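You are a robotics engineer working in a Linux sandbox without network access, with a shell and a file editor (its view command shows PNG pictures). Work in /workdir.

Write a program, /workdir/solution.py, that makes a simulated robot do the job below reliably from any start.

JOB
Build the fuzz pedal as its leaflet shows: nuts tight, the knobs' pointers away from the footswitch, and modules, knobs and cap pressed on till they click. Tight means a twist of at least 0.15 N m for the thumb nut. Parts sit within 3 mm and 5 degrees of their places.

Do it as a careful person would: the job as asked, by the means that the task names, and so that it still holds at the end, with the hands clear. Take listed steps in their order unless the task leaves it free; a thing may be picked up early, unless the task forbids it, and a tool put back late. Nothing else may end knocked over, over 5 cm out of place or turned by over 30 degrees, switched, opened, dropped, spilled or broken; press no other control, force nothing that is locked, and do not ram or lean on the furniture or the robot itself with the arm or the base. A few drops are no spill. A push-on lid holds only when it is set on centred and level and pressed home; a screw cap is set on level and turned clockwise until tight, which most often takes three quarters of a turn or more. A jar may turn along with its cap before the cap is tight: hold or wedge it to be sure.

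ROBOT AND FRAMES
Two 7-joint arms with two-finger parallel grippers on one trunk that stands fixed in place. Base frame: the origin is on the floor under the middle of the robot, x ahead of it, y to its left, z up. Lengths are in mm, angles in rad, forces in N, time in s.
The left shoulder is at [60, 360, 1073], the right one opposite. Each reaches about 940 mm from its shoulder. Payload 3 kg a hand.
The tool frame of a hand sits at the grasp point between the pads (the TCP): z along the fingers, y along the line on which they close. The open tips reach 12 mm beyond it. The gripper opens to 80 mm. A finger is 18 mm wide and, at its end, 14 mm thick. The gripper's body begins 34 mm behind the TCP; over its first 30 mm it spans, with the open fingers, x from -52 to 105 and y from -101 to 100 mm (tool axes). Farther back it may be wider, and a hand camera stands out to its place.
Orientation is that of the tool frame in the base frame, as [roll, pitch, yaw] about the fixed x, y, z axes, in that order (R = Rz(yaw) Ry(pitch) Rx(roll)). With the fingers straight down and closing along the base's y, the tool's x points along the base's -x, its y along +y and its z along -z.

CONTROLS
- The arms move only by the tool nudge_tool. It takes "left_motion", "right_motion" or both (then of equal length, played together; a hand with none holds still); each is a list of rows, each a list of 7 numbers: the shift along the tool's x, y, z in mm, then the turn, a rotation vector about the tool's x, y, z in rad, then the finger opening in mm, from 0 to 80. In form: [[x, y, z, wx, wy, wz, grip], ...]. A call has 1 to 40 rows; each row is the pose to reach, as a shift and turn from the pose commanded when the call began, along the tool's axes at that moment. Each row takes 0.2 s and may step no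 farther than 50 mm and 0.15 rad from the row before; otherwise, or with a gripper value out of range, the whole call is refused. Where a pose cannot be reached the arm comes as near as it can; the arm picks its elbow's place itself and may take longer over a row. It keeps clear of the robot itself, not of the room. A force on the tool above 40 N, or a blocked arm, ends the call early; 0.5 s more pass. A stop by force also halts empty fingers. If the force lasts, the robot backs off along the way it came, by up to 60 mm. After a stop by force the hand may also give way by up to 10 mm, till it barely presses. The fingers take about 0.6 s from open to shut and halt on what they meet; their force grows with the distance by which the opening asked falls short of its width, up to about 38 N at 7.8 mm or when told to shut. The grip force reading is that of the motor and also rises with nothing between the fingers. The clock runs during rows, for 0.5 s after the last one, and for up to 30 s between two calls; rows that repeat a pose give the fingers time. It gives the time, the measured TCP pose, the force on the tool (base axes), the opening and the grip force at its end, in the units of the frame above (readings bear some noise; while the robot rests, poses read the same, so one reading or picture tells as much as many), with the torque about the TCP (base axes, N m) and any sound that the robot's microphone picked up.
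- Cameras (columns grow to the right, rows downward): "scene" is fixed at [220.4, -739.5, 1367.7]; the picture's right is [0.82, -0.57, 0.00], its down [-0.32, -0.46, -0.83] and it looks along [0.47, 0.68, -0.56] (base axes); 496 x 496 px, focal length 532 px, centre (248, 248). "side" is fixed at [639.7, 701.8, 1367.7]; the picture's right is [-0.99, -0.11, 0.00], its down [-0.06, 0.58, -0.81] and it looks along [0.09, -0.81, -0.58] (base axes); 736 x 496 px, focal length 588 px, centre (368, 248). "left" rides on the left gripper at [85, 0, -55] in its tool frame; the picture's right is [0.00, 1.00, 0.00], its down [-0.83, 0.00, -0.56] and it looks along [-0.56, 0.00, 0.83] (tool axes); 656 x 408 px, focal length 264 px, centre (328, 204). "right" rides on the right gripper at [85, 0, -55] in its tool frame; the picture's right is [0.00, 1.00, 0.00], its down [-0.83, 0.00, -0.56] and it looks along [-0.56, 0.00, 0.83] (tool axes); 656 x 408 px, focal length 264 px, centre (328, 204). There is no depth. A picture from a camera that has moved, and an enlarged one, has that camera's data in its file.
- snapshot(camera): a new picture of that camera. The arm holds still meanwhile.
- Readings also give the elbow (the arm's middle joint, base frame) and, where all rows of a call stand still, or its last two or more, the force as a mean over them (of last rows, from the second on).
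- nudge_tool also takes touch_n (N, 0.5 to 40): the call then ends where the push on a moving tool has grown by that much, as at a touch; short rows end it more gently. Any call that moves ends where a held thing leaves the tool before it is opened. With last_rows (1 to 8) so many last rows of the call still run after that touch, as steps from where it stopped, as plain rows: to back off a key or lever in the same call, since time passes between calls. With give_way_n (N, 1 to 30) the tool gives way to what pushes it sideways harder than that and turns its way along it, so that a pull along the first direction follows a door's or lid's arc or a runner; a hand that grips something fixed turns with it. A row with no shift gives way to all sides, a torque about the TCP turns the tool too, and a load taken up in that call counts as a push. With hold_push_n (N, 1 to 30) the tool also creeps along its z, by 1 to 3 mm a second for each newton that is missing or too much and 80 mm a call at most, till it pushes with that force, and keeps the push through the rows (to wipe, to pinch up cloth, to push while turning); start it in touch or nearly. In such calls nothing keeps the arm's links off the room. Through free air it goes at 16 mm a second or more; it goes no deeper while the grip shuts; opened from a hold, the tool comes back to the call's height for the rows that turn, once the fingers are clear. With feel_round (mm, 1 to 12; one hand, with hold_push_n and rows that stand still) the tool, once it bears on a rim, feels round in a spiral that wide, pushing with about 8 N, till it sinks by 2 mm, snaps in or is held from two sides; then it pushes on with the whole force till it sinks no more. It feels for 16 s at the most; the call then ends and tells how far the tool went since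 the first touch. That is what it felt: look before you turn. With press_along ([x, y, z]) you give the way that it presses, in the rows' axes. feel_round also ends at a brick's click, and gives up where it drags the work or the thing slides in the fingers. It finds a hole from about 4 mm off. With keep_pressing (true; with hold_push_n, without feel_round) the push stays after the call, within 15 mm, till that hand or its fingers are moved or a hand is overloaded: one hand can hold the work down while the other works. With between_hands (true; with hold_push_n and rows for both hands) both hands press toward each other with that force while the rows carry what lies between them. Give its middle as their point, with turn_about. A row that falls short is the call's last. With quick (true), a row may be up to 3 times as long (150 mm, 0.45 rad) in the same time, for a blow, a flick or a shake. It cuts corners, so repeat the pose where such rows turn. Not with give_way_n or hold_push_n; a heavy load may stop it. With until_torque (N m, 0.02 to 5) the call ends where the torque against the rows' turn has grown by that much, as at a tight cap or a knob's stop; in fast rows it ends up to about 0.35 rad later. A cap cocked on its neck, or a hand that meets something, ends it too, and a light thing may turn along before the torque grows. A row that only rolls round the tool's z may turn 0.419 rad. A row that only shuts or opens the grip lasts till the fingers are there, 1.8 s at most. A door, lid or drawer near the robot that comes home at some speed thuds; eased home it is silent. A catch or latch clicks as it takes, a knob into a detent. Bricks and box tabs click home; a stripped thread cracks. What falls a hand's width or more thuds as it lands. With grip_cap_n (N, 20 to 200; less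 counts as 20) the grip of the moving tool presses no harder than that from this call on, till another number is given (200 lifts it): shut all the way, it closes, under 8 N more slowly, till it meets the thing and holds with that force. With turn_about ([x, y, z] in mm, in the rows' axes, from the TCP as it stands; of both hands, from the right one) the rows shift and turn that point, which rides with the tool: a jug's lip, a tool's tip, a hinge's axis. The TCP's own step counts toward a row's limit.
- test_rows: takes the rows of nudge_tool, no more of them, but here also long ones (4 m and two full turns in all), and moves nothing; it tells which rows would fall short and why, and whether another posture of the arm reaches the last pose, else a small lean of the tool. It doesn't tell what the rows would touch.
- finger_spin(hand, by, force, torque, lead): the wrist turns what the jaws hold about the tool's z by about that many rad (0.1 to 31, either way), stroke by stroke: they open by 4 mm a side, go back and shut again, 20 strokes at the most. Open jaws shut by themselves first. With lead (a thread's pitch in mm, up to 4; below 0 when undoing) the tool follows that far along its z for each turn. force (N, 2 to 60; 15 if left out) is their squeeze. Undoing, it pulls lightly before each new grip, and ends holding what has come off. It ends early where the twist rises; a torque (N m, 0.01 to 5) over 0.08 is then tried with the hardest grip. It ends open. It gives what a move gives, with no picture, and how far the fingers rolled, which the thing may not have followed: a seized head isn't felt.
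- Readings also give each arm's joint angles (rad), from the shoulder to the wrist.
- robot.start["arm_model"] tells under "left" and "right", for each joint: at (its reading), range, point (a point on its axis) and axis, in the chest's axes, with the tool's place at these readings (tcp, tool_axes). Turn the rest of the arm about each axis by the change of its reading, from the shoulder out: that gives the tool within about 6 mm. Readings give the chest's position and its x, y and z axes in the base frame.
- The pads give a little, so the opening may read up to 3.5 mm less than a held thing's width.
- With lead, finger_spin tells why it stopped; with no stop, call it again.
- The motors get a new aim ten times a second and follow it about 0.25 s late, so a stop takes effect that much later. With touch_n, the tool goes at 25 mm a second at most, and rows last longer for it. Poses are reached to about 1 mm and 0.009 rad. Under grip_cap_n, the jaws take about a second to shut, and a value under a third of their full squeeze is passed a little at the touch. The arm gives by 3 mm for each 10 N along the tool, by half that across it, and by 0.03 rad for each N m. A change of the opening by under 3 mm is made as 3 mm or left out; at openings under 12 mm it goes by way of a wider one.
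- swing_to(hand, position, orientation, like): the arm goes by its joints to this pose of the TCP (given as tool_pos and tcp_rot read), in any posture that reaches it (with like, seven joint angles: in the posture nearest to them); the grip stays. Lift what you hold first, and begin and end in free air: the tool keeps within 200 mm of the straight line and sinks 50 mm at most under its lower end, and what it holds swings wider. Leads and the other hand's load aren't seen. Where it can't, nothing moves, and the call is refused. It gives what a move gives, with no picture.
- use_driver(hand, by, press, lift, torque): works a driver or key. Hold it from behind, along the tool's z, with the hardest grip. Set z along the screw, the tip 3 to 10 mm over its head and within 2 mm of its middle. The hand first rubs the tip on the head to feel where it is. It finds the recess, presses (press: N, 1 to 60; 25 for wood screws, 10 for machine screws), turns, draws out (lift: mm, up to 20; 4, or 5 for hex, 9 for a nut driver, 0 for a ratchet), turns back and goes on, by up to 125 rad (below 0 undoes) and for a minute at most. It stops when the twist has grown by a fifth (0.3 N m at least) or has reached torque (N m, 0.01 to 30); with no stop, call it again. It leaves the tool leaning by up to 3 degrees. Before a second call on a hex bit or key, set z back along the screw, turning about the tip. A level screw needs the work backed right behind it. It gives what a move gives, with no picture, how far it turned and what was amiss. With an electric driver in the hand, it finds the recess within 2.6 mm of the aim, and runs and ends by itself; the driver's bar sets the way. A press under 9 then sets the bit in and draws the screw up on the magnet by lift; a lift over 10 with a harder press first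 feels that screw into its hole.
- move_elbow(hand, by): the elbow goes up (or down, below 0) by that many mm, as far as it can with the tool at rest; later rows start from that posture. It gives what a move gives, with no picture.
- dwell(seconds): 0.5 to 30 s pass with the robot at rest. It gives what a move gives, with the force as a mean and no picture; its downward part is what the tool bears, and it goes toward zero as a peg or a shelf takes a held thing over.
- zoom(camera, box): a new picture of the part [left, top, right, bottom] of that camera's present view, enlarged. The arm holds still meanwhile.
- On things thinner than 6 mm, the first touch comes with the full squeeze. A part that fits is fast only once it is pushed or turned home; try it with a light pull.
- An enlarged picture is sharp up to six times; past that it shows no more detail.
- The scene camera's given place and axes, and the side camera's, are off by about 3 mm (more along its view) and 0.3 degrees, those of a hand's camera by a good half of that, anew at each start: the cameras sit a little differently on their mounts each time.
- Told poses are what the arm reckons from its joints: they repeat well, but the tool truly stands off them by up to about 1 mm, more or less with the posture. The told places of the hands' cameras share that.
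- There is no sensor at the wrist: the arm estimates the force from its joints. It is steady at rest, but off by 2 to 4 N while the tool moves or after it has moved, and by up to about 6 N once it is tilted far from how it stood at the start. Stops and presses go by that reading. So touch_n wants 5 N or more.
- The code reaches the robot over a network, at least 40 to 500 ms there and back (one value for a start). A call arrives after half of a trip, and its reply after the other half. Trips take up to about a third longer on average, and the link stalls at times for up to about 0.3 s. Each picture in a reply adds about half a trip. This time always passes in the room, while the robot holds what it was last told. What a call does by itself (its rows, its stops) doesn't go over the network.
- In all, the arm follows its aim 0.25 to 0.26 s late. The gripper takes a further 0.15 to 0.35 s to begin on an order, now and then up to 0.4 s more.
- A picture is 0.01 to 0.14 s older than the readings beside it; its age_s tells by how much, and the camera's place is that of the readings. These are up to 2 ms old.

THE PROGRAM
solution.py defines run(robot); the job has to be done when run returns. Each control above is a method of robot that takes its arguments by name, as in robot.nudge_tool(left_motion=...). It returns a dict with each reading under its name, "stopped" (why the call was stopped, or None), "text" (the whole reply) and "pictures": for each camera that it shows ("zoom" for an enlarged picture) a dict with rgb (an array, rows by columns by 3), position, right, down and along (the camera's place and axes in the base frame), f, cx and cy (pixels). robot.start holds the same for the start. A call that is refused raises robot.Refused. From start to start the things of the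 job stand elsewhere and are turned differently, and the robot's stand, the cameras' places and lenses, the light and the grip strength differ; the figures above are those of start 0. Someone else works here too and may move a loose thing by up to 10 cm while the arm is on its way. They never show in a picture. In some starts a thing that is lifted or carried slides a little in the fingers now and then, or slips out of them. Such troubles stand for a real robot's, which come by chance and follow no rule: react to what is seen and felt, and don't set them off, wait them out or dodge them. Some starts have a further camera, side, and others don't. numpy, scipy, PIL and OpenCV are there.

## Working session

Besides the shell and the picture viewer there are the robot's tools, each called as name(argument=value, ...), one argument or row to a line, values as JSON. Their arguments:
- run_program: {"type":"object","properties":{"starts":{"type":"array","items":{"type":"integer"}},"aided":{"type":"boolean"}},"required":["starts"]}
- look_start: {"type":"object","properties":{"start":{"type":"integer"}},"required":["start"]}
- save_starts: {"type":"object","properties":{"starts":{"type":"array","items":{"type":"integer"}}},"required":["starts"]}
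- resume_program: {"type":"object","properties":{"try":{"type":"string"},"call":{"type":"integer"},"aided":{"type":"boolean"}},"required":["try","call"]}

Start 0 reads:
time_s: 0.0
left_tool_pos: [573.1, 172.4, 993.3]
left_tcp_rot: [-3.142, 0.0, 3.14]
left_wrist_force: [0.0, 0.0, 0.0]
left_ft_torque: [0.0, 0.0, 0.0]
left_finger_gap: 80.1
left_grip_force: 0.0
left_joint angles: [0.218, 0.087, 0.134, 2.173, -0.016, 0.881, 0.36]
left_elbow: [164.0, 326.0, 1381.0]
right_tool_pos: [500.6, -338.6, 1040.6]
right_tcp_rot: [-3.14, 0.0, 3.138]
right_wrist_force: [0.0, 0.0, 0.0]
right_ft_torque: [0.0, 0.0, 0.0]
right_finger_gap: 80.1
right_grip_force: 0.1
right_joint angles: [0.024, -0.283, 0.024, 2.463, 0.007, 0.963, 0.047]
right_elbow: [51.0, -358.1, 1398.8]
chest position: [-0.0, -0.0, 1072.9]
chest axes: [[1.0, -0.0004, 0.0], [0.0004, 1.0, 0.0], [0.0, 0.0, 1.0]]
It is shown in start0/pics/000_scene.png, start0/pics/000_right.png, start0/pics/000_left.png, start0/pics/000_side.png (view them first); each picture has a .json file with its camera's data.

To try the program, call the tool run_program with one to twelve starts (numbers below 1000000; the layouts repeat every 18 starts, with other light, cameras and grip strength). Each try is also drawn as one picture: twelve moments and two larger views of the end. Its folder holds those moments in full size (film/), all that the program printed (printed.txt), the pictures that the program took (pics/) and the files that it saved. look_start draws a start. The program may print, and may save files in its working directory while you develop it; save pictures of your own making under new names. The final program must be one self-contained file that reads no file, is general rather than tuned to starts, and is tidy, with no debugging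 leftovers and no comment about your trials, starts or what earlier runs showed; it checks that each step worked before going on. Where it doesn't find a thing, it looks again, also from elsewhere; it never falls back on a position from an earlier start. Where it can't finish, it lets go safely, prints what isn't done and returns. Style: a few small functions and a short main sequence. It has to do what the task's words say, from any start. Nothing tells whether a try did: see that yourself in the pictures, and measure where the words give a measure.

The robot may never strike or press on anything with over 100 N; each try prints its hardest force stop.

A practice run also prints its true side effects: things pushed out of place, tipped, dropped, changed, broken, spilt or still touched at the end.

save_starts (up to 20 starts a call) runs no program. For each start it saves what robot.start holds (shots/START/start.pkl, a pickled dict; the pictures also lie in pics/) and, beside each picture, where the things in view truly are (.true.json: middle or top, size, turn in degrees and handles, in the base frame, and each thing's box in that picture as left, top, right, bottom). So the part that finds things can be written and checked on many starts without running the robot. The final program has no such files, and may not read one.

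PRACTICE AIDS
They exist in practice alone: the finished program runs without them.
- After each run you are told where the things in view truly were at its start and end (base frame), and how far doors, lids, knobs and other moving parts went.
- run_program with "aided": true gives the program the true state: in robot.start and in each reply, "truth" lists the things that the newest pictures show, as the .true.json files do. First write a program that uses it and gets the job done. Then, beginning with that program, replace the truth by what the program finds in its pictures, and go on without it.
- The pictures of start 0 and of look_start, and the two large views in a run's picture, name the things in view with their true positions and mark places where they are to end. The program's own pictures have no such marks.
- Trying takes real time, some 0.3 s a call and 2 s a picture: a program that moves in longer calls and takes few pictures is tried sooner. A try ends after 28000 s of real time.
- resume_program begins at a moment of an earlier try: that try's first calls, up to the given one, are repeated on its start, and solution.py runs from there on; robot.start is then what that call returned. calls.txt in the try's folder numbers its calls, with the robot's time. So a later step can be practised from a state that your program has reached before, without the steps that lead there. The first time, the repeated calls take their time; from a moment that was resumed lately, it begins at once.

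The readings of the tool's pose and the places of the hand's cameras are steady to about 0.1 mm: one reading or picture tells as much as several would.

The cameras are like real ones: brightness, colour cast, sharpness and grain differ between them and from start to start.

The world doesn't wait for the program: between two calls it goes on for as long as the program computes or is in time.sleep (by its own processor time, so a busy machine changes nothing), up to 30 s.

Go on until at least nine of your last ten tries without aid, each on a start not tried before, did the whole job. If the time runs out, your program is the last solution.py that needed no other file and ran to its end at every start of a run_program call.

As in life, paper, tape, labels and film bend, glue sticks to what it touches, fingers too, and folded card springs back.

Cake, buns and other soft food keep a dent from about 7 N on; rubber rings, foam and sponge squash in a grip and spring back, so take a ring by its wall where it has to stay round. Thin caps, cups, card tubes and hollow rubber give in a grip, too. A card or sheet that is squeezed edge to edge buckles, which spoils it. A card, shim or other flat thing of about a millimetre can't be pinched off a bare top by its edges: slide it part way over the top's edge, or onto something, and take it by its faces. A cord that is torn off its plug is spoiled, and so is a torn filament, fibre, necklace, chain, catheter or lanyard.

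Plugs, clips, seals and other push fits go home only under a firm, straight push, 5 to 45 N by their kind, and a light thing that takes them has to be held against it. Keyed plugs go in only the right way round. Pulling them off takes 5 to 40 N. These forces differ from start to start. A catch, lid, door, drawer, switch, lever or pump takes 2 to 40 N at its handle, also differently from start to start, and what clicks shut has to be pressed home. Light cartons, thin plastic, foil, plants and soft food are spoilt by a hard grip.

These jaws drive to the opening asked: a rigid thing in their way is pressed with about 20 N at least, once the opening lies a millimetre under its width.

```bash
cd /workdir; ls -laR . | head -60; cat start0/pics/*.json; nproc; free -g; python3 -V
```

```text
.:
total 16
drwxr-xr-x  4 agent agent 4096 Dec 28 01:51 .
drwxr-xr-x 22 root  root  4096 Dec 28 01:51 ..
drwxr-xr-x  2 agent agent 4096 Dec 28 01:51 pics
drwxr-xr-x  3 agent agent 4096 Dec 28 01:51 start0

./pics:
total 8
drwxr-xr-x 2 agent agent 4096 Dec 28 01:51 .
drwxr-xr-x 4 agent agent 4096 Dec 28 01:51 ..

./start0:
total 12
drwxr-xr-x 3 agent agent 4096 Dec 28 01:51 .
drwxr-xr-x 4 agent agent 4096 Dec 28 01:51 ..
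drwxr-xr-x 2 agent agent 4096 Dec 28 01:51 pics

./start0/pics:
total 1588
drwxr-xr-x 2 agent agent   4096 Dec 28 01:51 .
drwxr-xr-x 3 agent agent   4096 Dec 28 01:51 ..
-rw-r--r-- 1 agent agent    194 Jan  1  1970 000_left.json
-rw-r--r-- 1 agent agent 350064 Jan  1  1970 000_left.png
-rw-r--r-- 1 agent agent    196 Jan  1  1970 000_right.json
-rw-r--r-- 1 agent agent 355102 Jan  1  1970 000_right.png
-rw-r--r-- 1 agent agent    195 Jan  1  1970 000_scene.json
-rw-r--r-- 1 agent agent 368890 Jan  1  1970 000_scene.png
-rw-r--r-- 1 agent agent    197 Jan  1  1970 000_side.json
-rw-r--r-- 1 agent agent 518251 Jan  1  1970 000_side.png
{"position": [488.4, 172.4, 1048.2], "right": [0.0052, 1.0, 0.0001], "down": [0.8262, -0.0043, 0.5634], "along": [0.5634, -0.0028, -0.8262], "f": 263.9, "cx": 328.0, "cy": 204.0, "age_s": 0.137}{"position": [414.6, -338.5, 1095.1], "right": [0.0067, 1.0, -0.0015], "down": [0.8267, -0.0048, 0.5625], "along": [0.5625, -0.0051, -0.8268], "f": 263.9, "cx": 328.0, "cy": 204.0, "age_s": 0.132}{"position": [220.4, -739.5, 1367.7], "right": [0.823, -0.568, 0.0], "down": [-0.3172, -0.4596, -0.8296], "along": [0.4712, 0.6827, -0.5584], "f": 532.3, "cx": 248.0, "cy": 248.0, "age_s": 0.133}{"position": [639.7, 701.8, 1367.7], "right": [-0.9944, -0.1055, 0.0], "down": [-0.0617, 0.5816, -0.8111], "along": [0.0856, -0.8066, -0.5849], "f": 588.3, "cx": 368.0, "cy": 248.0, "age_s": 0.129}2
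               total        used        free      shared  buff/cache   available
Mem:               3           0           3           0           0           3
Swap:              0           0           0
Python 3.13.15
```

View /workdir/start0/pics/000_scene.png

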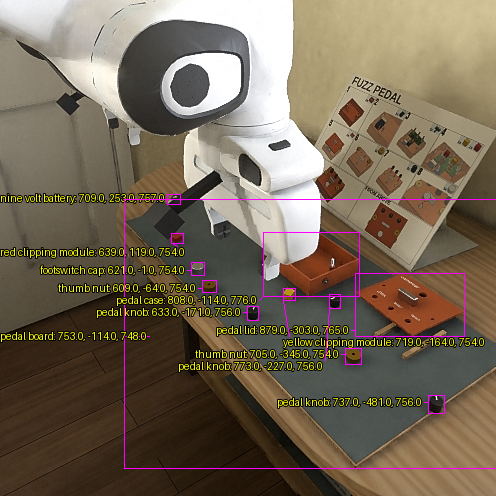

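View /workdir/start0/pics/000_right.png

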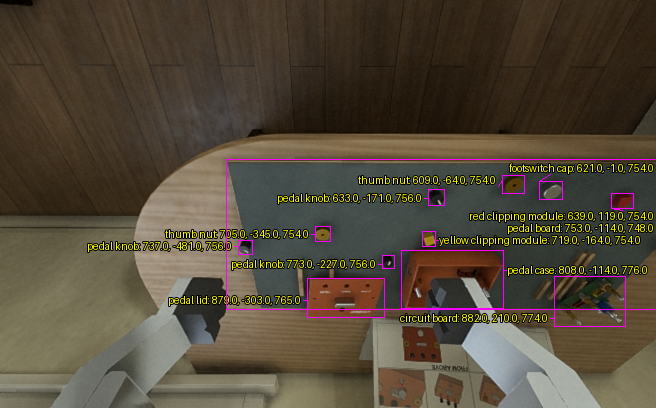

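View /workdir/start0/pics/000_left.png

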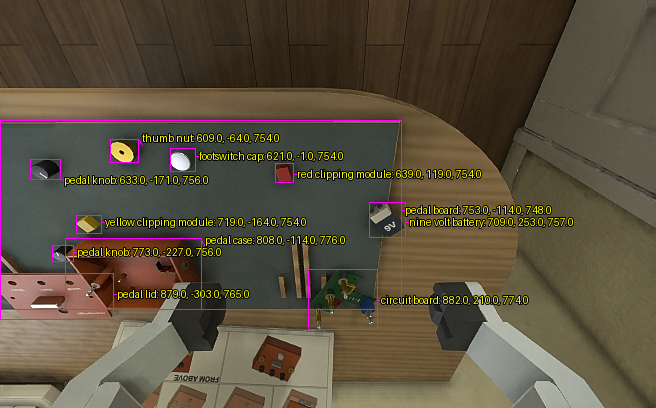

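View /workdir/start0/pics/000_side.png

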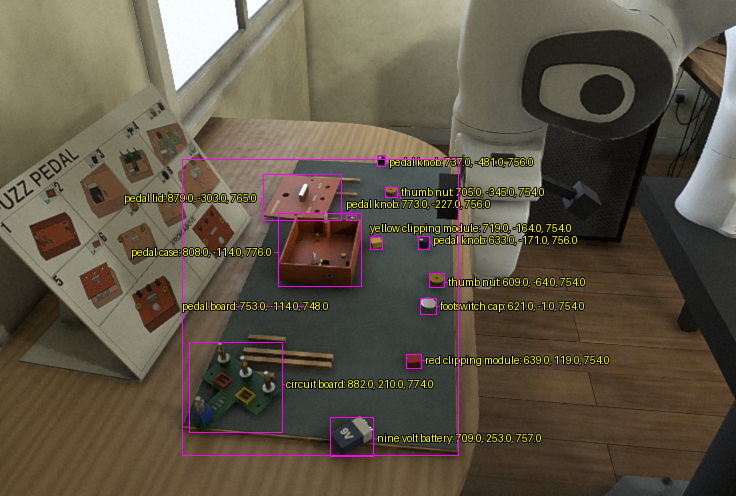

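save_starts(
  starts=[0,1,2,3,4,5,6,7,8,9,10,11,12,13,14,15,16,17],
)

```text
shots/0: start.pkl, pics/000_scene.true.json, pics/000_right.true.json, pics/000_left.true.json, pics/000_side.true.json
shots/1: start.pkl, pics/000_scene.true.json, pics/000_right.true.json, pics/000_left.true.json, pics/000_side.true.json
shots/2: start.pkl, pics/000_scene.true.json, pics/000_right.true.json, pics/000_left.true.json, pics/000_side.true.json
shots/3: start.pkl, pics/000_scene.true.json, pics/000_right.true.json, pics/000_left.true.json, pics/000_side.true.json
shots/4: start.pkl, pics/000_scene.true.json, pics/000_right.true.json, pics/000_left.true.json, pics/000_side.true.json
shots/5: start.pkl, pics/000_scene.true.json, pics/000_right.true.json, pics/000_left.true.json, pics/000_side.true.json
shots/6: start.pkl, pics/000_scene.true.json, pics/000_right.true.json, pics/000_left.true.json, pics/000_side.true.json
shots/7: start.pkl, pics/000_scene.true.json, pics/000_right.true.json, pics/000_left.true.json, pics/000_side.true.json
shots/8: start.pkl, pics/000_scene.true.json, pics/000_right.true.json, pics/000_left.true.json, pics/000_side.true.json
shots/9: start.pkl, pics/000_scene.true.json, pics/000_right.true.json, pics/000_left.true.json, pics/000_side.true.json
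shots/10: start.pkl, pics/000_scene.true.json, pics/000_right.true.json, pics/000_left.true.json, pics/000_side.true.json
shots/11: start.pkl, pics/000_scene.true.json, pics/000_right.true.json, pics/000_left.true.json, pics/000_side.true.json
shots/12: start.pkl, pics/000_scene.true.json, pics/000_right.true.json, pics/000_left.true.json, pics/000_side.true.json
shots/13: start.pkl, pics/000_scene.true.json, pics/000_right.true.json, pics/000_left.true.json, pics/000_side.true.json
shots/14: start.pkl, pics/000_scene.true.json, pics/000_right.true.json, pics/000_left.true.json, pics/000_side.true.json
shots/15: start.pkl, pics/000_scene.true.json, pics/000_right.true.json, pics/000_left.true.json, pics/000_side.true.json
shots/16: start.pkl, pics/000_scene.true.json, pics/000_right.true.json, pics/000_left.true.json, pics/000_side.true.json
shots/17: start.pkl, pics/000_scene.true.json, pics/000_right.true.json, pics/000_left.true.json, pics/000_side.true.json
```

```bash
cd /workdir; ls shots/0 shots/0/pics; for f in shots/0/pics/*left.true.json shots/0/pics/*side.true.json; do cat $f; echo; done; python3 -c "
import pickle
d=pickle.load(open('shots/0/start.pkl','rb'))
for k,v in d.items():
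    if k=='pictures':
        for c,p in v.items(): print(c,{a:(b if a!='rgb' else b.shape) for a,b in p.items()})
    else: print(k,v)
"; pip list 2>/dev/null
```

```text
shots/0:
pics
start.pkl

shots/0/pics:
000_left.json
000_left.png
000_left.true.json
000_right.json
000_right.png
000_right.true.json
000_scene.json
000_scene.png
000_scene.true.json
000_side.json
000_side.png
000_side.true.json
{"time_s": 0.0, "things": [{"name": "nine volt battery", "centre": [709.0, 253.0, 757.0], "size": [26.0, 48.0, 17.0], "yaw": 131.0, "tilt": 0, "foot_top_z": [748.0, 765.0], "box": [369, 202, 405, 237]}, {"name": "circuit board", "centre": [882.0, 210.0, 774.0], "size": [104.0, 105.0, 44.0], "yaw": 150.0, "tilt": 5, "foot_top_z": [746.0, 803.0], "box": [308, 269, 377, 329]}, {"name": "pedal lid", "centre": [879.0, -303.0, 765.0], "size": [145.0, 120.0, 22.0], "yaw": 85.0, "tilt": 5, "foot_top_z": [748.0, 782.0], "box": [0, 273, 113, 319]}, {"name": "red clipping module", "centre": [639.0, 119.0, 754.0], "size": [16.0, 12.0, 19.0], "yaw": -80.0, "tilt": 90, "foot_top_z": [748.0, 760.0], "box": [275, 163, 293, 182]}, {"name": "yellow clipping module", "centre": [719.0, -164.0, 754.0], "size": [16.0, 12.0, 19.0], "yaw": 115.0, "tilt": 90, "foot_top_z": [748.0, 760.0], "box": [76, 215, 101, 233]}, {"name": "thumb nut", "centre": [609.0, -64.0, 754.0], "size": [25.0, 25.0, 13.0], "yaw": -122.0, "tilt": 0, "foot_top_z": [748.0, 761.0], "box": [110, 139, 138, 162]}, {"name": "thumb nut", "centre": [705.0, -345.0, 754.0], "size": [25.0, 25.0, 13.0], "yaw": -27.0, "tilt": 0, "foot_top_z": [748.0, 761.0]}, {"name": "pedal knob", "centre": [633.0, -171.0, 756.0], "size": [19.0, 19.0, 16.0], "yaw": -54.0, "tilt": 0, "foot_top_z": [748.0, 764.0], "box": [30, 159, 60, 179]}, {"name": "pedal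 knob", "centre": [773.0, -227.0, 756.0], "size": [19.0, 19.0, 16.0], "yaw": 81.0, "tilt": 0, "foot_top_z": [748.0, 764.0], "box": [52, 245, 73, 261]}, {"name": "pedal knob", "centre": [737.0, -481.0, 756.0], "size": [19.0, 19.0, 16.0], "yaw": -42.0, "tilt": 0, "foot_top_z": [748.0, 764.0]}, {"name": "footswitch cap", "centre": [621.0, -1.0, 754.0], "size": [24.0, 24.0, 13.0], "yaw": 114.0, "tilt": 0, "foot_top_z": [748.0, 761.0], "box": [170, 148, 195, 171]}, {"name": "pedal board", "centre": [753.0, -114.0, 748.0], "size": [740.0, 350.0, 16.0], "yaw": -90.0, "tilt": 0, "foot_top_z": [740.0, 756.0], "box": [0, 120, 401, 309]}, {"name": "pedal case", "centre": [808.0, -114.0, 776.0], "size": [153.0, 120.0, 56.0], "yaw": -90.0, "tilt": 0, "foot_top_z": [748.0, 804.0], "box": [65, 238, 201, 309]}]}
{"time_s": 0.0, "things": [{"name": "nine volt battery", "centre": [709.0, 253.0, 757.0], "size": [26.0, 48.0, 17.0], "yaw": 131.0, "tilt": 0, "foot_top_z": [748.0, 765.0], "box": [330, 417, 373, 456]}, {"name": "circuit board", "centre": [882.0, 210.0, 774.0], "size": [104.0, 105.0, 44.0], "yaw": 150.0, "tilt": 5, "foot_top_z": [746.0, 803.0], "box": [189, 342, 282, 432]}, {"name": "pedal lid", "centre": [879.0, -303.0, 765.0], "size": [145.0, 120.0, 22.0], "yaw": 85.0, "tilt": 5, "foot_top_z": [748.0, 782.0], "box": [263, 174, 341, 220]}, {"name": "red clipping module", "centre": [639.0, 119.0, 754.0], "size": [16.0, 12.0, 19.0], "yaw": -80.0, "tilt": 90, "foot_top_z": [748.0, 760.0], "box": [406, 354, 421, 368]}, {"name": "yellow clipping module", "centre": [719.0, -164.0, 754.0], "size": [16.0, 12.0, 19.0], "yaw": 115.0, "tilt": 90, "foot_top_z": [748.0, 760.0], "box": [370, 237, 382, 249]}, {"name": "thumb nut", "centre": [609.0, -64.0, 754.0], "size": [25.0, 25.0, 13.0], "yaw":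 -122.0, "tilt": 0, "foot_top_z": [748.0, 761.0], "box": [429, 273, 444, 287]}, {"name": "thumb nut", "centre": [705.0, -345.0, 754.0], "size": [25.0, 25.0, 13.0], "yaw": -27.0, "tilt": 0, "foot_top_z": [748.0, 761.0], "box": [385, 187, 397, 197]}, {"name": "pedal knob", "centre": [633.0, -171.0, 756.0], "size": [19.0, 19.0, 16.0], "yaw": -54.0, "tilt": 0, "foot_top_z": [748.0, 764.0], "box": [418, 236, 429, 249]}, {"name": "pedal knob", "centre": [773.0, -227.0, 756.0], "size": [19.0, 19.0, 16.0], "yaw": 81.0, "tilt": 0, "foot_top_z": [748.0, 764.0], "box": [346, 215, 356, 220]}, {"name": "pedal knob", "centre": [737.0, -481.0, 756.0], "size": [19.0, 19.0, 16.0], "yaw": -42.0, "tilt": 0, "foot_top_z": [748.0, 764.0], "box": [377, 155, 385, 166]}, {"name": "footswitch cap", "centre": [621.0, -1.0, 754.0], "size": [24.0, 24.0, 13.0], "yaw": 114.0, "tilt": 0, "foot_top_z": [748.0, 761.0], "box": [420, 298, 436, 314]}, {"name": "pedal board", "centre": [753.0, -114.0, 748.0], "size": [740.0, 350.0, 16.0], "yaw": -90.0, "tilt": 0, "foot_top_z": [740.0, 756.0], "box": [182, 159, 458, 455]}, {"name": "pedal case", "centre": [808.0, -114.0, 776.0], "size": [153.0, 120.0, 56.0], "yaw": -90.0, "tilt": 0, "foot_top_z": [748.0, 804.0], "box": [278, 213, 361, 286]}]}
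stopped None
text time_s: 0.0
left_tool_pos: [573.1, 172.4, 993.3]
left_tcp_rot: [-3.142, 0.0, 3.14]
left_wrist_force: [0.0, 0.0, 0.0]
left_ft_torque: [0.0, 0.0, 0.0]
left_finger_gap: 80.1
left_grip_force: 0.0
left_joint angles: [0.218, 0.087, 0.134, 2.173, -0.016, 0.881, 0.36]
left_elbow: [164.0, 326.0, 1381.0]
right_tool_pos: [500.6, -338.6, 1040.6]
right_tcp_rot: [-3.14, 0.0, 3.138]
right_wrist_force: [0.0, 0.0, 0.0]
right_ft_torque: [0.0, 0.0, 0.0]
right_finger_gap: 80.1
right_grip_force: 0.1
right_joint angles: [0.024, -0.283, 0.024, 2.463, 0.007, 0.963, 0.047]
right_elbow: [51.0, -358.1, 1398.8]
chest position: [-0.0, -0.0, 1072.9]
chest axes: [[1.0, -0.0004, 0.0], [0.0004, 1.0, 0.0], [0.0, 0.0, 1.0]]
time_s 0.0
left_tool_pos [573.1, 172.4, 993.3]
left_tcp_rot [-3.142, 0.0, 3.14]
left_wrist_force [0.0, 0.0, 0.0]
left_ft_torque [0.0, 0.0, 0.0]
left_finger_gap 80.1
left_grip_force 0.0
left_joint angles [0.218, 0.087, 0.134, 2.173, -0.016, 0.881, 0.36]
left_elbow [164.0, 326.0, 1381.0]
right_tool_pos [500.6, -338.6, 1040.6]
right_tcp_rot [-3.14, 0.0, 3.138]
right_wrist_force [0.0, 0.0, 0.0]
right_ft_torque [0.0, 0.0, 0.0]
right_finger_gap 80.1
right_grip_force 0.1
right_joint angles [0.024, -0.283, 0.024, 2.463, 0.007, 0.963, 0.047]
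right_elbow [51.0, -358.1, 1398.8]
chest position [-0.0, -0.0, 1072.9]
chest axes [[1.0, -0.0004, 0.0], [0.0004, 1.0, 0.0], [0.0, 0.0, 1.0]]
scene {'position': array([ 220.4, -739.5, 1367.7]), 'right': array([ 0.823, -0.568,  0.   ]), 'down': array([-0.3172, -0.4596, -0.8296]), 'along': array([ 0.4712,  0.6827, -0.5584]), 'f': 532.3, 'cx': 248.0, 'cy': 248.0, 'age_s': 0.133, 'rgb': (496, 496, 3)}
right {'position': array([ 414.6, -338.5, 1095.1]), 'right': array([ 0.0067,  1.    , -0.0015]), 'down': array([ 0.8267, -0.0048,  0.5625]), 'along': array([ 0.5625, -0.0051, -0.8268]), 'f': 263.9, 'cx': 328.0, 'cy': 204.0, 'age_s': 0.132, 'rgb': (408, 656, 3)}
left {'position': array([ 488.4,  172.4, 1048.2]), 'right': array([5.2e-03, 1.0e+00, 1.0e-04]), 'down': array([ 0.8262, -0.0043,  0.5634]), 'along': array([ 0.5634, -0.0028, -0.8262]), 'f': 263.9, 'cx': 328.0, 'cy': 204.0, 'age_s': 0.137, 'rgb': (408, 656, 3)}
side {'position': array([ 639.7,  701.8, 1367.7]), 'right': array([-0.9944, -0.1055,  0.    ]), 'down': array([-0.0617,  0.5816, -0.8111]), 'along': array([ 0.0856, -0.8066, -0.5849]), 'f': 588.3, 'cx': 368.0, 'cy': 248.0, 'age_s': 0.129, 'rgb': (496, 736, 3)}
arm_model {'left': {'at': [0.21834, 0.08657, 0.13352, 2.17381, -0.01571, 0.88157, 0.36041], 'range': [[-2.86234, 2.86234], [-1.72788, 1.72788], [-2.86234, 2.86234], [0.10472, 3.03687], [-2.86234, 2.86234], [-0.57596, 3.12414], [-3.64774, 2.07694]], 'point': [[60.0, 360.0, 0.0], [60.0, 360.0, 0.0], [86.7, 354.1, 314.8], [163.8, 325.7, 307.7], [490.7, 203.7, 127.4], [490.7, 203.7, 127.4], [573.1, 172.6, 20.4]], 'axis': [[0.0, 0.0, -1.0], [0.2166, 0.9763, 0.0], [-0.0844, 0.0187, -0.9963], [0.3441, 0.9388, -0.0115], [-0.7224, 0.2726, 0.6355], [0.3536, 0.9354, 0.0007], [-0.0007, -0.0005, 1.0]], 'slides': [False, False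, False, False, False, False, False], 'tcp': [573.1, 172.7, -79.6], 'tool_axes': [[-1.0, 0.001, -0.0007], [0.001, 1.0, 0.0005], [0.0007, 0.0005, -1.0]]}, 'right': {'at': [0.02426, -0.28257, 0.02443, 2.46196, 0.00698, 0.96255, 0.0466], 'range': [[-2.86234, 2.86234], [-1.72788, 1.72788], [-2.86234, 2.86234], [0.10472, 3.03687], [-2.86234, 2.86234], [-0.57596, 3.12414], [-3.64774, 2.07694]], 'point': [[60.0, -360.0, 0.0], [60.0, -360.0, 0.0], [-28.1, -362.1, 303.5], [51.0, -358.2, 326.5], [412.9, -342.0, 174.6], [412.9, -342.0, 174.6], [500.8, -338.2, 67.6]], 'axis': [[0.0, 0.0, 1.0], [-0.0242, 0.9997, 0.0], [-0.2788, -0.0067, 0.9603], [-0.0477, 0.9988, -0.0068], [0.8197, 0.0352, -0.5717], [-0.0437, 0.999, -0.001], [-0.0003, -0.0011, -1.0]], 'slides': [False, False, False, False, False, False, False], 'tcp': [500.7, -338.3, -32.4], 'tool_axes': [[-1.0, 0.0029, 0.0003], [0.0029, 1.0, -0.0011], [-0.0003, -0.0011, -1.0]]}}
```

```bash
cd /workdir; python3 -c "
import cv2, scipy, numpy, PIL
print(cv2.__version__, scipy.__version__, numpy.__version__, PIL.__version__)
"; python3 -c "import matplotlib" ; python3 -c "import sklearn"; python3 -c "import torch"; which gcc g++ cc; python3 - <<'E'
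import json,glob
for s in range(18):
    th={}
    for f in glob.glob(f'shots/{s}/pics/*.true.json'):
        for t in json.load(open(f))['things']:
            th[(t['name'],tuple(t['centre']))]=t
    print('---',s, len(th))
    for k in sorted(th):
        t=th[k]; print('  ',t['name'],t['centre'],t['size'],t['yaw'],t['tilt'],t['foot_top_z'])
E
```

```text
4.12.0 1.16.1 2.3.5 12.3.0
--- 0 13
   circuit board [882.0, 210.0, 774.0] [104.0, 105.0, 44.0] 150.0 5 [746.0, 803.0]
   footswitch cap [621.0, -1.0, 754.0] [24.0, 24.0, 13.0] 114.0 0 [748.0, 761.0]
   nine volt battery [709.0, 253.0, 757.0] [26.0, 48.0, 17.0] 131.0 0 [748.0, 765.0]
   pedal board [753.0, -114.0, 748.0] [740.0, 350.0, 16.0] -90.0 0 [740.0, 756.0]
   pedal case [808.0, -114.0, 776.0] [153.0, 120.0, 56.0] -90.0 0 [748.0, 804.0]
   pedal knob [633.0, -171.0, 756.0] [19.0, 19.0, 16.0] -54.0 0 [748.0, 764.0]
   pedal knob [737.0, -481.0, 756.0] [19.0, 19.0, 16.0] -42.0 0 [748.0, 764.0]
   pedal knob [773.0, -227.0, 756.0] [19.0, 19.0, 16.0] 81.0 0 [748.0, 764.0]
   pedal lid [879.0, -303.0, 765.0] [145.0, 120.0, 22.0] 85.0 5 [748.0, 782.0]
   red clipping module [639.0, 119.0, 754.0] [16.0, 12.0, 19.0] -80.0 90 [748.0, 760.0]
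   thumb nut [609.0, -64.0, 754.0] [25.0, 25.0, 13.0] -122.0 0 [748.0, 761.0]
   thumb nut [705.0, -345.0, 754.0] [25.0, 25.0, 13.0] -27.0 0 [748.0, 761.0]
   yellow clipping module [719.0, -164.0, 754.0] [16.0, 12.0, 19.0] 115.0 90 [748.0, 760.0]
--- 1 12
   circuit board [812.0, 210.0, 778.0] [104.0, 105.0, 44.0] 107.0 0 [756.0, 800.0]
   footswitch cap [723.0, -317.0, 754.0] [24.0, 24.0, 13.0] -147.0 0 [748.0, 761.0]
   nine volt battery [652.0, 292.0, 757.0] [26.0, 48.0, 17.0] -128.0 0 [748.0, 765.0]
   pedal board [753.0, -64.0, 748.0] [740.0, 350.0, 16.0] -90.0 0 [740.0, 756.0]
   pedal knob [618.0, -207.0, 756.0] [19.0, 19.0, 16.0] -15.0 0 [748.0, 764.0]
   pedal knob [777.0, -423.0, 756.0] [19.0, 19.0, 16.0] 122.0 0 [748.0, 764.0]
   pedal knob [796.0, -165.0, 756.0] [19.0, 19.0, 16.0] 73.0 0 [748.0, 764.0]
   pedal lid [854.0, -290.0, 767.0] [145.0, 120.0, 22.0] -91.0 0 [756.0, 778.0]
   red clipping module [606.0, 246.0, 754.0] [16.0, 12.0, 19.0] -172.0 90 [748.0, 760.0]
   thumb nut [605.0, -15.0, 754.0] [25.0, 25.0, 13.0] -54.0 0 [748.0, 761.0]
   thumb nut [619.0, -246.0, 754.0] [25.0, 25.0, 13.0] -98.0 0 [748.0, 761.0]
   yellow clipping module [699.0, -183.0, 754.0] [16.0, 12.0, 19.0] -77.0 90 [748.0, 760.0]
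--- 2 13
   circuit board [788.0, 346.0, 770.0] [104.0, 105.0, 44.0] 110.0 0 [748.0, 792.0]
   footswitch cap [612.0, -351.0, 754.0] [24.0, 24.0, 13.0] -56.0 0 [748.0, 761.0]
   nine volt battery [641.0, 305.0, 757.0] [26.0, 48.0, 17.0] 154.0 0 [748.0, 765.0]
   pedal board [753.0, -14.0, 748.0] [740.0, 350.0, 16.0] -90.0 0 [740.0, 756.0]
   pedal case [808.0, -14.0, 776.0] [153.0, 120.0, 56.0] -90.0 0 [748.0, 804.0]
   pedal knob [610.0, -124.0, 756.0] [19.0, 19.0, 16.0] -173.0 0 [748.0, 764.0]
   pedal knob [719.0, -140.0, 756.0] [19.0, 19.0, 16.0] 162.0 0 [748.0, 764.0]
   pedal knob [734.0, -379.0, 756.0] [19.0, 19.0, 16.0] -146.0 0 [748.0, 764.0]
   pedal lid [823.0, -259.0, 767.0] [145.0, 120.0, 22.0] -90.0 0 [756.0, 778.0]
   red clipping module [635.0, 156.0, 754.0] [16.0, 12.0, 19.0] -32.0 90 [748.0, 760.0]
   thumb nut [620.0, -59.0, 754.0] [25.0, 25.0, 13.0] 123.0 0 [748.0, 761.0]
   thumb nut [684.0, -250.0, 754.0] [25.0, 25.0, 13.0] 94.0 0 [748.0, 761.0]
   yellow clipping module [751.0, 203.0, 754.0] [16.0, 12.0, 19.0] 68.0 90 [748.0, 760.0]
--- 3 12
   circuit board [854.0, 343.0, 775.0] [104.0, 105.0, 44.0] -135.0 7 [745.0, 806.0]
   footswitch cap [611.0, -7.0, 754.0] [24.0, 24.0, 13.0] -132.0 0 [748.0, 761.0]
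   nine volt battery [698.0, 376.0, 757.0] [26.0, 48.0, 17.0] -147.0 0 [748.0, 765.0]
   pedal board [753.0, 36.0, 748.0] [740.0, 350.0, 16.0] -90.0 0 [740.0, 756.0]
   pedal knob [619.0, -160.0, 756.0] [19.0, 19.0, 16.0] 164.0 0 [748.0, 764.0]
   pedal knob [642.0, -288.0, 756.0] [19.0, 19.0, 16.0] 94.0 0 [748.0, 764.0]
   pedal knob [643.0, -196.0, 756.0] [19.0, 19.0, 16.0] 103.0 0 [748.0, 764.0]
   pedal lid [817.0, -184.0, 767.0] [145.0, 120.0, 22.0] 37.0 0 [756.0, 778.0]
   red clipping module [630.0, 139.0, 754.0] [16.0, 12.0, 19.0] 81.0 90 [748.0, 760.0]
   thumb nut [612.0, -92.0, 754.0] [25.0, 25.0, 13.0] 177.0 0 [748.0, 761.0]
   thumb nut [711.0, -30.0, 754.0] [25.0, 25.0, 13.0] 177.0 0 [748.0, 761.0]
   yellow clipping module [727.0, 262.0, 754.0] [16.0, 12.0, 19.0] 64.0 90 [748.0, 760.0]
--- 4 13
   circuit board [889.0, 326.0, 777.0] [104.0, 105.0, 44.0] 169.0 10 [745.0, 810.0]
   footswitch cap [615.0, 62.0, 754.0] [24.0, 24.0, 13.0] 93.0 0 [748.0, 761.0]
   nine volt battery [663.0, 370.0, 757.0] [26.0, 48.0, 17.0] -69.0 0 [748.0, 765.0]
   pedal board [753.0, 36.0, 748.0] [740.0, 350.0, 16.0] -90.0 0 [740.0, 756.0]
   pedal case [808.0, 36.0, 776.0] [153.0, 120.0, 56.0] -90.0 0 [748.0, 804.0]
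   pedal knob [724.0, -74.0, 756.0] [19.0, 19.0, 16.0] 162.0 0 [748.0, 764.0]
   pedal knob [739.0, -283.0, 756.0] [19.0, 19.0, 16.0] 15.0 0 [748.0, 764.0]
   pedal knob [782.0, -69.0, 756.0] [19.0, 19.0, 16.0] 160.0 0 [748.0, 764.0]
   pedal lid [820.0, -181.0, 767.0] [145.0, 120.0, 22.0] -176.0 0 [756.0, 778.0]
   red clipping module [643.0, -52.0, 754.0] [16.0, 12.0, 19.0] 169.0 90 [748.0, 760.0]
   thumb nut [735.0, 270.0, 754.0] [25.0, 25.0, 13.0] 115.0 0 [748.0, 761.0]
   thumb nut [816.0, 180.0, 754.0] [25.0, 25.0, 13.0] -120.0 0 [748.0, 761.0]
   yellow clipping module [658.0, -134.0, 754.0] [16.0, 12.0, 19.0] -37.0 90 [748.0, 760.0]
--- 5 13
   circuit board [785.0, 242.0, 778.0] [104.0, 105.0, 44.0] -134.0 0 [756.0, 800.0]
   footswitch cap [765.0, -123.0, 754.0] [24.0, 24.0, 13.0] -44.0 0 [748.0, 761.0]
   nine volt battery [707.0, 377.0, 753.0] [26.0, 48.0, 17.0] -5.0 11 [739.0, 766.0]
   pedal board [753.0, -14.0, 748.0] [740.0, 350.0, 16.0] -90.0 0 [740.0, 756.0]
   pedal case [808.0, -14.0, 776.0] [153.0, 120.0, 56.0] -90.0 0 [748.0, 804.0]
   pedal knob [663.0, -382.0, 756.0] [19.0, 19.0, 16.0] 83.0 0 [748.0, 764.0]
   pedal knob [734.0, -249.0, 756.0] [19.0, 19.0, 16.0] 3.0 0 [748.0, 764.0]
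   pedal knob [740.0, -189.0, 756.0] [19.0, 19.0, 16.0] 7.0 0 [748.0, 764.0]
   pedal lid [823.0, -259.0, 767.0] [145.0, 120.0, 22.0] -90.0 0 [756.0, 778.0]
   red clipping module [603.0, 215.0, 754.0] [16.0, 12.0, 19.0] 91.0 90 [748.0, 760.0]
   thumb nut [619.0, -76.0, 754.0] [25.0, 25.0, 13.0] -50.0 0 [748.0, 761.0]
   thumb nut [634.0, 5.0, 754.0] [25.0, 25.0, 13.0] -178.0 0 [748.0, 761.0]
   yellow clipping module [664.0, -39.0, 754.0] [16.0, 12.0, 19.0] -38.0 90 [748.0, 760.0]
--- 6 13
   circuit board [628.0, 312.0, 770.0] [104.0, 105.0, 44.0] 165.0 0 [748.0, 792.0]
   footswitch cap [784.0, -153.0, 754.0] [24.0, 24.0, 13.0] -23.0 0 [748.0, 761.0]
   nine volt battery [759.0, 325.0, 757.0] [26.0, 48.0, 17.0] 164.0 0 [748.0, 765.0]
   pedal board [753.0, -14.0, 748.0] [740.0, 350.0, 16.0] -90.0 0 [740.0, 756.0]
   pedal case [808.0, -14.0, 776.0] [153.0, 120.0, 56.0] -90.0 0 [748.0, 804.0]
   pedal knob [616.0, -47.0, 756.0] [19.0, 19.0, 16.0] -179.0 0 [748.0, 764.0]
   pedal knob [625.0, -263.0, 756.0] [19.0, 19.0, 16.0] -113.0 0 [748.0, 764.0]
   pedal knob [732.0, -277.0, 756.0] [19.0, 19.0, 16.0] -64.0 0 [748.0, 764.0]
   pedal lid [823.0, -259.0, 767.0] [145.0, 120.0, 22.0] -90.0 0 [756.0, 778.0]
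   red clipping module [665.0, -45.0, 754.0] [16.0, 12.0, 19.0] -180.0 90 [748.0, 760.0]
   thumb nut [644.0, -197.0, 754.0] [25.0, 25.0, 13.0] 175.0 0 [748.0, 761.0]
   thumb nut [834.0, 137.0, 754.0] [25.0, 25.0, 13.0] -150.0 0 [748.0, 761.0]
   yellow clipping module [606.0, 158.0, 754.0] [16.0, 12.0, 19.0] -155.0 90 [748.0, 760.0]
--- 7 13
   circuit board [898.0, 339.0, 776.0] [104.0, 105.0, 44.0] 3.0 10 [744.0, 807.0]
   footswitch cap [632.0, -34.0, 754.0] [24.0, 24.0, 13.0] -31.0 0 [748.0, 761.0]
   nine volt battery [749.0, 367.0, 757.0] [26.0, 48.0, 17.0] -31.0 0 [748.0, 765.0]
   pedal board [753.0, 86.0, 748.0] [740.0, 350.0, 16.0] -90.0 0 [740.0, 756.0]
   pedal case [808.0, 86.0, 776.0] [153.0, 120.0, 56.0] -90.0 0 [748.0, 804.0]
   pedal knob [718.0, -3.0, 756.0] [19.0, 19.0, 16.0] 127.0 0 [748.0, 764.0]
   pedal knob [752.0, -245.0, 756.0] [19.0, 19.0, 16.0] 179.0 0 [748.0, 764.0]
   pedal knob [869.0, -29.0, 756.0] [19.0, 19.0, 16.0] 91.0 0 [748.0, 764.0]
   pedal lid [640.0, 94.0, 759.0] [145.0, 120.0, 22.0] -173.0 0 [748.0, 770.0]
   red clipping module [873.0, 230.0, 754.0] [16.0, 12.0, 19.0] 71.0 90 [748.0, 760.0]
   thumb nut [600.0, 380.0, 754.0] [25.0, 25.0, 13.0] -8.0 0 [748.0, 761.0]
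   thumb nut [617.0, -111.0, 754.0] [25.0, 25.0, 13.0] 166.0 0 [748.0, 761.0]
   yellow clipping module [678.0, -2.0, 754.0] [16.0, 12.0, 19.0] 53.0 90 [748.0, 760.0]
--- 8 13
   circuit board [763.0, 397.0, 770.0] [104.0, 105.0, 44.0] -39.0 0 [748.0, 792.0]
   footswitch cap [689.0, -30.0, 754.0] [24.0, 24.0, 13.0] -22.0 0 [748.0, 761.0]
   nine volt battery [652.0, 439.0, 757.0] [26.0, 48.0, 17.0] -86.0 0 [748.0, 765.0]
   pedal board [753.0, 86.0, 748.0] [740.0, 350.0, 16.0] -90.0 0 [740.0, 756.0]
   pedal case [808.0, 86.0, 776.0] [153.0, 120.0, 56.0] -90.0 0 [748.0, 804.0]
   pedal knob [610.0, -149.0, 756.0] [19.0, 19.0, 16.0] 158.0 0 [748.0, 764.0]
   pedal knob [641.0, -83.0, 756.0] [19.0, 19.0, 16.0] 70.0 0 [748.0, 764.0]
   pedal knob [695.0, -296.0, 751.0] [19.0, 19.0, 16.0] 38.0 28 [738.0, 764.0]
   pedal lid [803.0, -165.0, 767.0] [145.0, 120.0, 22.0] -59.0 0 [756.0, 778.0]
   red clipping module [630.0, 33.0, 754.0] [16.0, 12.0, 19.0] -73.0 90 [748.0, 760.0]
   thumb nut [609.0, 176.0, 754.0] [25.0, 25.0, 13.0] -1.0 0 [748.0, 761.0]
   thumb nut [847.0, 231.0, 754.0] [25.0, 25.0, 13.0] -39.0 0 [748.0, 761.0]
   yellow clipping module [696.0, 33.0, 754.0] [16.0, 12.0, 19.0] -115.0 90 [748.0, 760.0]
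--- 9 13
   circuit board [780.0, 296.0, 770.0] [104.0, 105.0, 44.0] 13.0 0 [748.0, 792.0]
   footswitch cap [842.0, 42.0, 754.0] [24.0, 24.0, 13.0] 5.0 0 [748.0, 761.0]
   nine volt battery [661.0, 270.0, 757.0] [26.0, 48.0, 17.0] 98.0 0 [748.0, 765.0]
   pedal board [753.0, -64.0, 748.0] [740.0, 350.0, 16.0] -90.0 0 [740.0, 756.0]
   pedal case [808.0, -64.0, 776.0] [153.0, 120.0, 56.0] -90.0 0 [748.0, 804.0]
   pedal knob [620.0, -218.0, 756.0] [19.0, 19.0, 16.0] -27.0 0 [748.0, 764.0]
   pedal knob [687.0, -193.0, 756.0] [19.0, 19.0, 16.0] -53.0 0 [748.0, 764.0]
   pedal knob [697.0, -453.0, 749.0] [19.0, 19.0, 16.0] 180.0 87 [736.0, 762.0]
   pedal lid [823.0, -309.0, 767.0] [145.0, 120.0, 22.0] -90.0 0 [756.0, 778.0]
   red clipping module [854.0, 97.0, 754.0] [16.0, 12.0, 19.0] 66.0 90 [748.0, 760.0]
   thumb nut [600.0, 272.0, 754.0] [25.0, 25.0, 13.0] -46.0 0 [748.0, 761.0]
   thumb nut [759.0, -207.0, 754.0] [25.0, 25.0, 13.0] -98.0 0 [748.0, 761.0]
   yellow clipping module [635.0, -108.0, 754.0] [16.0, 12.0, 19.0] -20.0 90 [748.0, 760.0]
--- 10 11
   circuit board [774.0, 241.0, 770.0] [104.0, 105.0, 44.0] 22.0 0 [748.0, 792.0]
   footswitch cap [606.0, 65.0, 754.0] [24.0, 24.0, 13.0] -95.0 0 [748.0, 761.0]
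   nine volt battery [644.0, 217.0, 757.0] [26.0, 48.0, 17.0] -70.0 0 [748.0, 765.0]
   pedal knob [691.0, -193.0, 756.0] [19.0, 19.0, 16.0] -22.0 0 [748.0, 764.0]
   pedal knob [717.0, -394.0, 756.0] [19.0, 19.0, 16.0] 19.0 0 [748.0, 764.0]
   pedal knob [852.0, -8.0, 756.0] [19.0, 19.0, 16.0] 155.0 0 [748.0, 764.0]
   pedal lid [823.0, -359.0, 767.0] [145.0, 120.0, 22.0] -90.0 0 [756.0, 778.0]
   red clipping module [646.0, -99.0, 754.0] [16.0, 12.0, 19.0] 158.0 90 [748.0, 760.0]
   thumb nut [606.0, -4.0, 754.0] [25.0, 25.0, 13.0] 3.0 0 [748.0, 761.0]
   thumb nut [671.0, -358.0, 754.0] [25.0, 25.0, 13.0] 38.0 0 [748.0, 761.0]
   yellow clipping module [649.0, -154.0, 754.0] [16.0, 12.0, 19.0] 2.0 90 [748.0, 760.0]
--- 11 13
   circuit board [825.0, 281.0, 778.0] [104.0, 105.0, 44.0] -90.0 0 [756.0, 800.0]
   footswitch cap [659.0, -81.0, 754.0] [24.0, 24.0, 13.0] 95.0 0 [748.0, 761.0]
   nine volt battery [818.0, 388.0, 757.0] [26.0, 48.0, 17.0] 32.0 0 [748.0, 765.0]
   pedal board [753.0, 36.0, 748.0] [740.0, 350.0, 16.0] -90.0 0 [740.0, 756.0]
   pedal case [808.0, 36.0, 776.0] [153.0, 120.0, 56.0] -90.0 0 [748.0, 804.0]
   pedal knob [609.0, -24.0, 756.0] [19.0, 19.0, 16.0] -147.0 0 [748.0, 764.0]
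   pedal knob [650.0, -152.0, 756.0] [19.0, 19.0, 16.0] 94.0 0 [748.0, 764.0]
   pedal knob [693.0, -306.0, 756.0] [19.0, 19.0, 16.0] -37.0 0 [748.0, 764.0]
   pedal lid [755.0, -180.0, 766.0] [145.0, 120.0, 22.0] 7.0 5 [748.0, 783.0]
   red clipping module [637.0, 33.0, 754.0] [16.0, 12.0, 19.0] -66.0 90 [748.0, 760.0]
   thumb nut [614.0, 127.0, 754.0] [25.0, 25.0, 13.0] -69.0 0 [748.0, 761.0]
   thumb nut [617.0, 327.0, 754.0] [25.0, 25.0, 13.0] -45.0 0 [748.0, 761.0]
   yellow clipping module [745.0, 267.0, 754.0] [16.0, 12.0, 19.0] -160.0 90 [748.0, 760.0]
--- 12 13
   circuit board [839.0, 177.0, 778.0] [104.0, 105.0, 44.0] 53.0 0 [756.0, 800.0]
   footswitch cap [718.0, -147.0, 754.0] [24.0, 24.0, 13.0] -123.0 0 [748.0, 761.0]
   nine volt battery [627.0, 233.0, 757.0] [26.0, 48.0, 17.0] 57.0 0 [748.0, 765.0]
   pedal board [753.0, -64.0, 748.0] [740.0, 350.0, 16.0] -90.0 0 [740.0, 756.0]
   pedal case [808.0, -64.0, 776.0] [153.0, 120.0, 56.0] -90.0 0 [748.0, 804.0]
   pedal knob [608.0, -29.0, 756.0] [19.0, 19.0, 16.0] -137.0 0 [748.0, 764.0]
   pedal knob [663.0, -100.0, 756.0] [19.0, 19.0, 16.0] -57.0 0 [748.0, 764.0]
   pedal knob [712.0, -410.0, 756.0] [19.0, 19.0, 16.0] 23.0 0 [748.0, 764.0]
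   pedal lid [823.0, -309.0, 767.0] [145.0, 120.0, 22.0] -90.0 0 [756.0, 778.0]
   red clipping module [641.0, 67.0, 754.0] [16.0, 12.0, 19.0] -20.0 90 [748.0, 760.0]
   thumb nut [815.0, -200.0, 754.0] [25.0, 25.0, 13.0] 1.0 0 [748.0, 761.0]
   thumb nut [861.0, 57.0, 754.0] [25.0, 25.0, 13.0] -41.0 0 [748.0, 761.0]
   yellow clipping module [615.0, 184.0, 754.0] [16.0, 12.0, 19.0] 107.0 90 [748.0, 760.0]
--- 13 13
   circuit board [828.0, 247.0, 778.0] [104.0, 105.0, 44.0] 163.0 0 [756.0, 800.0]
   footswitch cap [600.0, -212.0, 754.0] [24.0, 24.0, 13.0] 126.0 0 [748.0, 761.0]
   nine volt battery [688.0, 335.0, 757.0] [26.0, 48.0, 17.0] -1.0 0 [748.0, 765.0]
   pedal board [753.0, -14.0, 748.0] [740.0, 350.0, 16.0] -90.0 0 [740.0, 756.0]
   pedal case [808.0, -14.0, 776.0] [153.0, 120.0, 56.0] -90.0 0 [748.0, 804.0]
   pedal knob [663.0, -268.0, 756.0] [19.0, 19.0, 16.0] 85.0 0 [748.0, 764.0]
   pedal knob [716.0, -118.0, 756.0] [19.0, 19.0, 16.0] 6.0 0 [748.0, 764.0]
   pedal knob [733.0, -318.0, 756.0] [19.0, 19.0, 16.0] -90.0 0 [748.0, 764.0]
   pedal lid [823.0, -259.0, 767.0] [145.0, 120.0, 22.0] -90.0 0 [756.0, 778.0]
   red clipping module [607.0, 19.0, 754.0] [16.0, 12.0, 19.0] -17.0 90 [748.0, 760.0]
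   thumb nut [689.0, -164.0, 754.0] [25.0, 25.0, 13.0] -161.0 0 [748.0, 761.0]
   thumb nut [805.0, -144.0, 754.0] [25.0, 25.0, 13.0] -174.0 0 [748.0, 761.0]
   yellow clipping module [615.0, -87.0, 754.0] [16.0, 12.0, 19.0] 73.0 90 [748.0, 760.0]
--- 14 13
   circuit board [765.0, 392.0, 770.0] [104.0, 105.0, 44.0] -93.0 0 [748.0, 792.0]
   footswitch cap [677.0, -167.0, 754.0] [24.0, 24.0, 13.0] 39.0 0 [748.0, 761.0]
   nine volt battery [677.0, 290.0, 757.0] [26.0, 48.0, 17.0] -16.0 0 [748.0, 765.0]
   pedal board [753.0, 36.0, 748.0] [740.0, 350.0, 16.0] -90.0 0 [740.0, 756.0]
   pedal case [808.0, 36.0, 776.0] [153.0, 120.0, 56.0] -90.0 0 [748.0, 804.0]
   pedal knob [647.0, -287.0, 756.0] [19.0, 19.0, 16.0] 143.0 0 [748.0, 764.0]
   pedal knob [681.0, -82.0, 756.0] [19.0, 19.0, 16.0] 73.0 0 [748.0, 764.0]
   pedal knob [799.0, -87.0, 756.0] [19.0, 19.0, 16.0] 151.0 0 [748.0, 764.0]
   pedal lid [823.0, -209.0, 767.0] [145.0, 120.0, 22.0] -90.0 0 [756.0, 778.0]
   red clipping module [604.0, 61.0, 754.0] [16.0, 12.0, 19.0] 155.0 90 [748.0, 760.0]
   thumb nut [608.0, -37.0, 754.0] [25.0, 25.0, 13.0] -105.0 0 [748.0, 761.0]
   thumb nut [636.0, -100.0, 754.0] [25.0, 25.0, 13.0] 163.0 0 [748.0, 761.0]
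   yellow clipping module [632.0, 177.0, 754.0] [16.0, 12.0, 19.0] -30.0 90 [748.0, 760.0]
--- 15 13
   circuit board [879.0, 382.0, 777.0] [104.0, 105.0, 44.0] -102.0 8 [748.0, 805.0]
   footswitch cap [617.0, -129.0, 754.0] [24.0, 24.0, 13.0] -177.0 0 [748.0, 761.0]
   nine volt battery [760.0, 367.0, 757.0] [26.0, 48.0, 17.0] -94.0 0 [748.0, 765.0]
   pedal board [753.0, 86.0, 748.0] [740.0, 350.0, 16.0] -90.0 0 [740.0, 756.0]
   pedal case [808.0, 86.0, 776.0] [153.0, 120.0, 56.0] -90.0 0 [748.0, 804.0]
   pedal knob [606.0, 110.0, 756.0] [19.0, 19.0, 16.0] -138.0 0 [748.0, 764.0]
   pedal knob [659.0, -67.0, 756.0] [19.0, 19.0, 16.0] 54.0 0 [748.0, 764.0]
   pedal knob [768.0, -247.0, 756.0] [19.0, 19.0, 16.0] -94.0 0 [748.0, 764.0]
   pedal lid [793.0, -99.0, 765.0] [145.0, 120.0, 22.0] 177.0 5 [748.0, 781.0]
   red clipping module [770.0, 303.0, 754.0] [16.0, 12.0, 19.0] 140.0 90 [748.0, 760.0]
   thumb nut [660.0, 72.0, 754.0] [25.0, 25.0, 13.0] 136.0 0 [748.0, 761.0]
   thumb nut [697.0, -4.0, 754.0] [25.0, 25.0, 13.0] -18.0 0 [748.0, 761.0]
   yellow clipping module [859.0, 249.0, 754.0] [16.0, 12.0, 19.0] -8.0 90 [748.0, 760.0]
--- 16 11
   circuit board [797.0, 270.0, 770.0] [104.0, 105.0, 44.0] 130.0 0 [748.0, 792.0]
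   footswitch cap [598.0, -157.0, 754.0] [24.0, 24.0, 13.0] 127.0 0 [748.0, 761.0]
   nine volt battery [677.0, 204.0, 757.0] [26.0, 48.0, 17.0] 133.0 0 [748.0, 765.0]
   pedal knob [604.0, 7.0, 756.0] [19.0, 19.0, 16.0] -59.0 0 [748.0, 764.0]
   pedal knob [647.0, -245.0, 756.0] [19.0, 19.0, 16.0] -101.0 0 [748.0, 764.0]
   pedal knob [659.0, -381.0, 756.0] [19.0, 19.0, 16.0] 170.0 0 [748.0, 764.0]
   pedal lid [823.0, -319.0, 767.0] [145.0, 120.0, 22.0] 127.0 0 [756.0, 778.0]
   red clipping module [612.0, 152.0, 754.0] [16.0, 12.0, 19.0] -91.0 90 [748.0, 760.0]
   thumb nut [705.0, -280.0, 754.0] [25.0, 25.0, 13.0] -3.0 0 [748.0, 761.0]
   thumb nut [785.0, -180.0, 754.0] [25.0, 25.0, 13.0] -167.0 0 [748.0, 761.0]
   yellow clipping module [848.0, 96.0, 754.0] [16.0, 12.0, 19.0] -90.0 90 [748.0, 760.0]
--- 17 13
   circuit board [864.0, 326.0, 777.0] [104.0, 105.0, 44.0] 104.0 9 [746.0, 809.0]
   footswitch cap [617.0, 15.0, 754.0] [24.0, 24.0, 13.0] 98.0 0 [748.0, 761.0]
   nine volt battery [720.0, 295.0, 757.0] [26.0, 48.0, 17.0] -89.0 0 [748.0, 765.0]
   pedal board [753.0, 36.0, 748.0] [740.0, 350.0, 16.0] -90.0 0 [740.0, 756.0]
   pedal case [808.0, 36.0, 776.0] [153.0, 120.0, 56.0] -90.0 0 [748.0, 804.0]
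   pedal knob [608.0, -135.0, 756.0] [19.0, 19.0, 16.0] 44.0 0 [748.0, 764.0]
   pedal knob [618.0, -307.0, 756.0] [19.0, 19.0, 16.0] 143.0 0 [748.0, 764.0]
   pedal knob [739.0, -324.0, 756.0] [19.0, 19.0, 16.0] 135.0 0 [748.0, 764.0]
   pedal lid [837.0, -147.0, 765.0] [145.0, 120.0, 22.0] 2.0 5 [748.0, 781.0]
   red clipping module [613.0, 263.0, 754.0] [16.0, 12.0, 19.0] 47.0 90 [748.0, 760.0]
   thumb nut [621.0, 338.0, 754.0] [25.0, 25.0, 13.0] 79.0 0 [748.0, 761.0]
   thumb nut [660.0, -195.0, 754.0] [25.0, 25.0, 13.0] 76.0 0 [748.0, 761.0]
   yellow clipping module [607.0, -93.0, 754.0] [16.0, 12.0, 19.0] -15.0 90 [748.0, 760.0]Traceback (most recent call last):
  File "<string>", line 1, in <module>
    import matplotlib
ModuleNotFoundError: No module named 'matplotlib'
Traceback (most recent call last):
  File "<string>", line 1, in <module>
    import sklearn
ModuleNotFoundError: No module named 'sklearn'
Traceback (most recent call last):
  File "<string>", line 1, in <module>
    import torch
ModuleNotFoundError: No module named 'torch'
which: no gcc in (/usr/local/sbin:/usr/local/bin:/usr/sbin:/usr/bin:/sbin:/bin)
which: no g++ in (/usr/local/sbin:/usr/local/bin:/usr/sbin:/usr/bin:/sbin:/bin)
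which: no cc in (/usr/local/sbin:/usr/local/bin:/usr/sbin:/usr/bin:/sbin:/bin)
```

```bash
cd /workdir; mkdir -p v; python3 - <<'E'
from PIL import Image
for cam in ['scene','side','left','right']:
    ims=[Image.open(f'shots/{s}/pics/000_{cam}.png').convert('RGB') for s in range(18)]
    w,h=ims[0].size
    for k in range(3):
        M=Image.new('RGB',(w*3,h*2))
        for i,im in enumerate(ims[k*6:k*6+6]): M.paste(im,((i%3)*w,(i//3)*h))
        M.save(f'v/m_{cam}_{k}.png')
E
```

```text
(no output)
```

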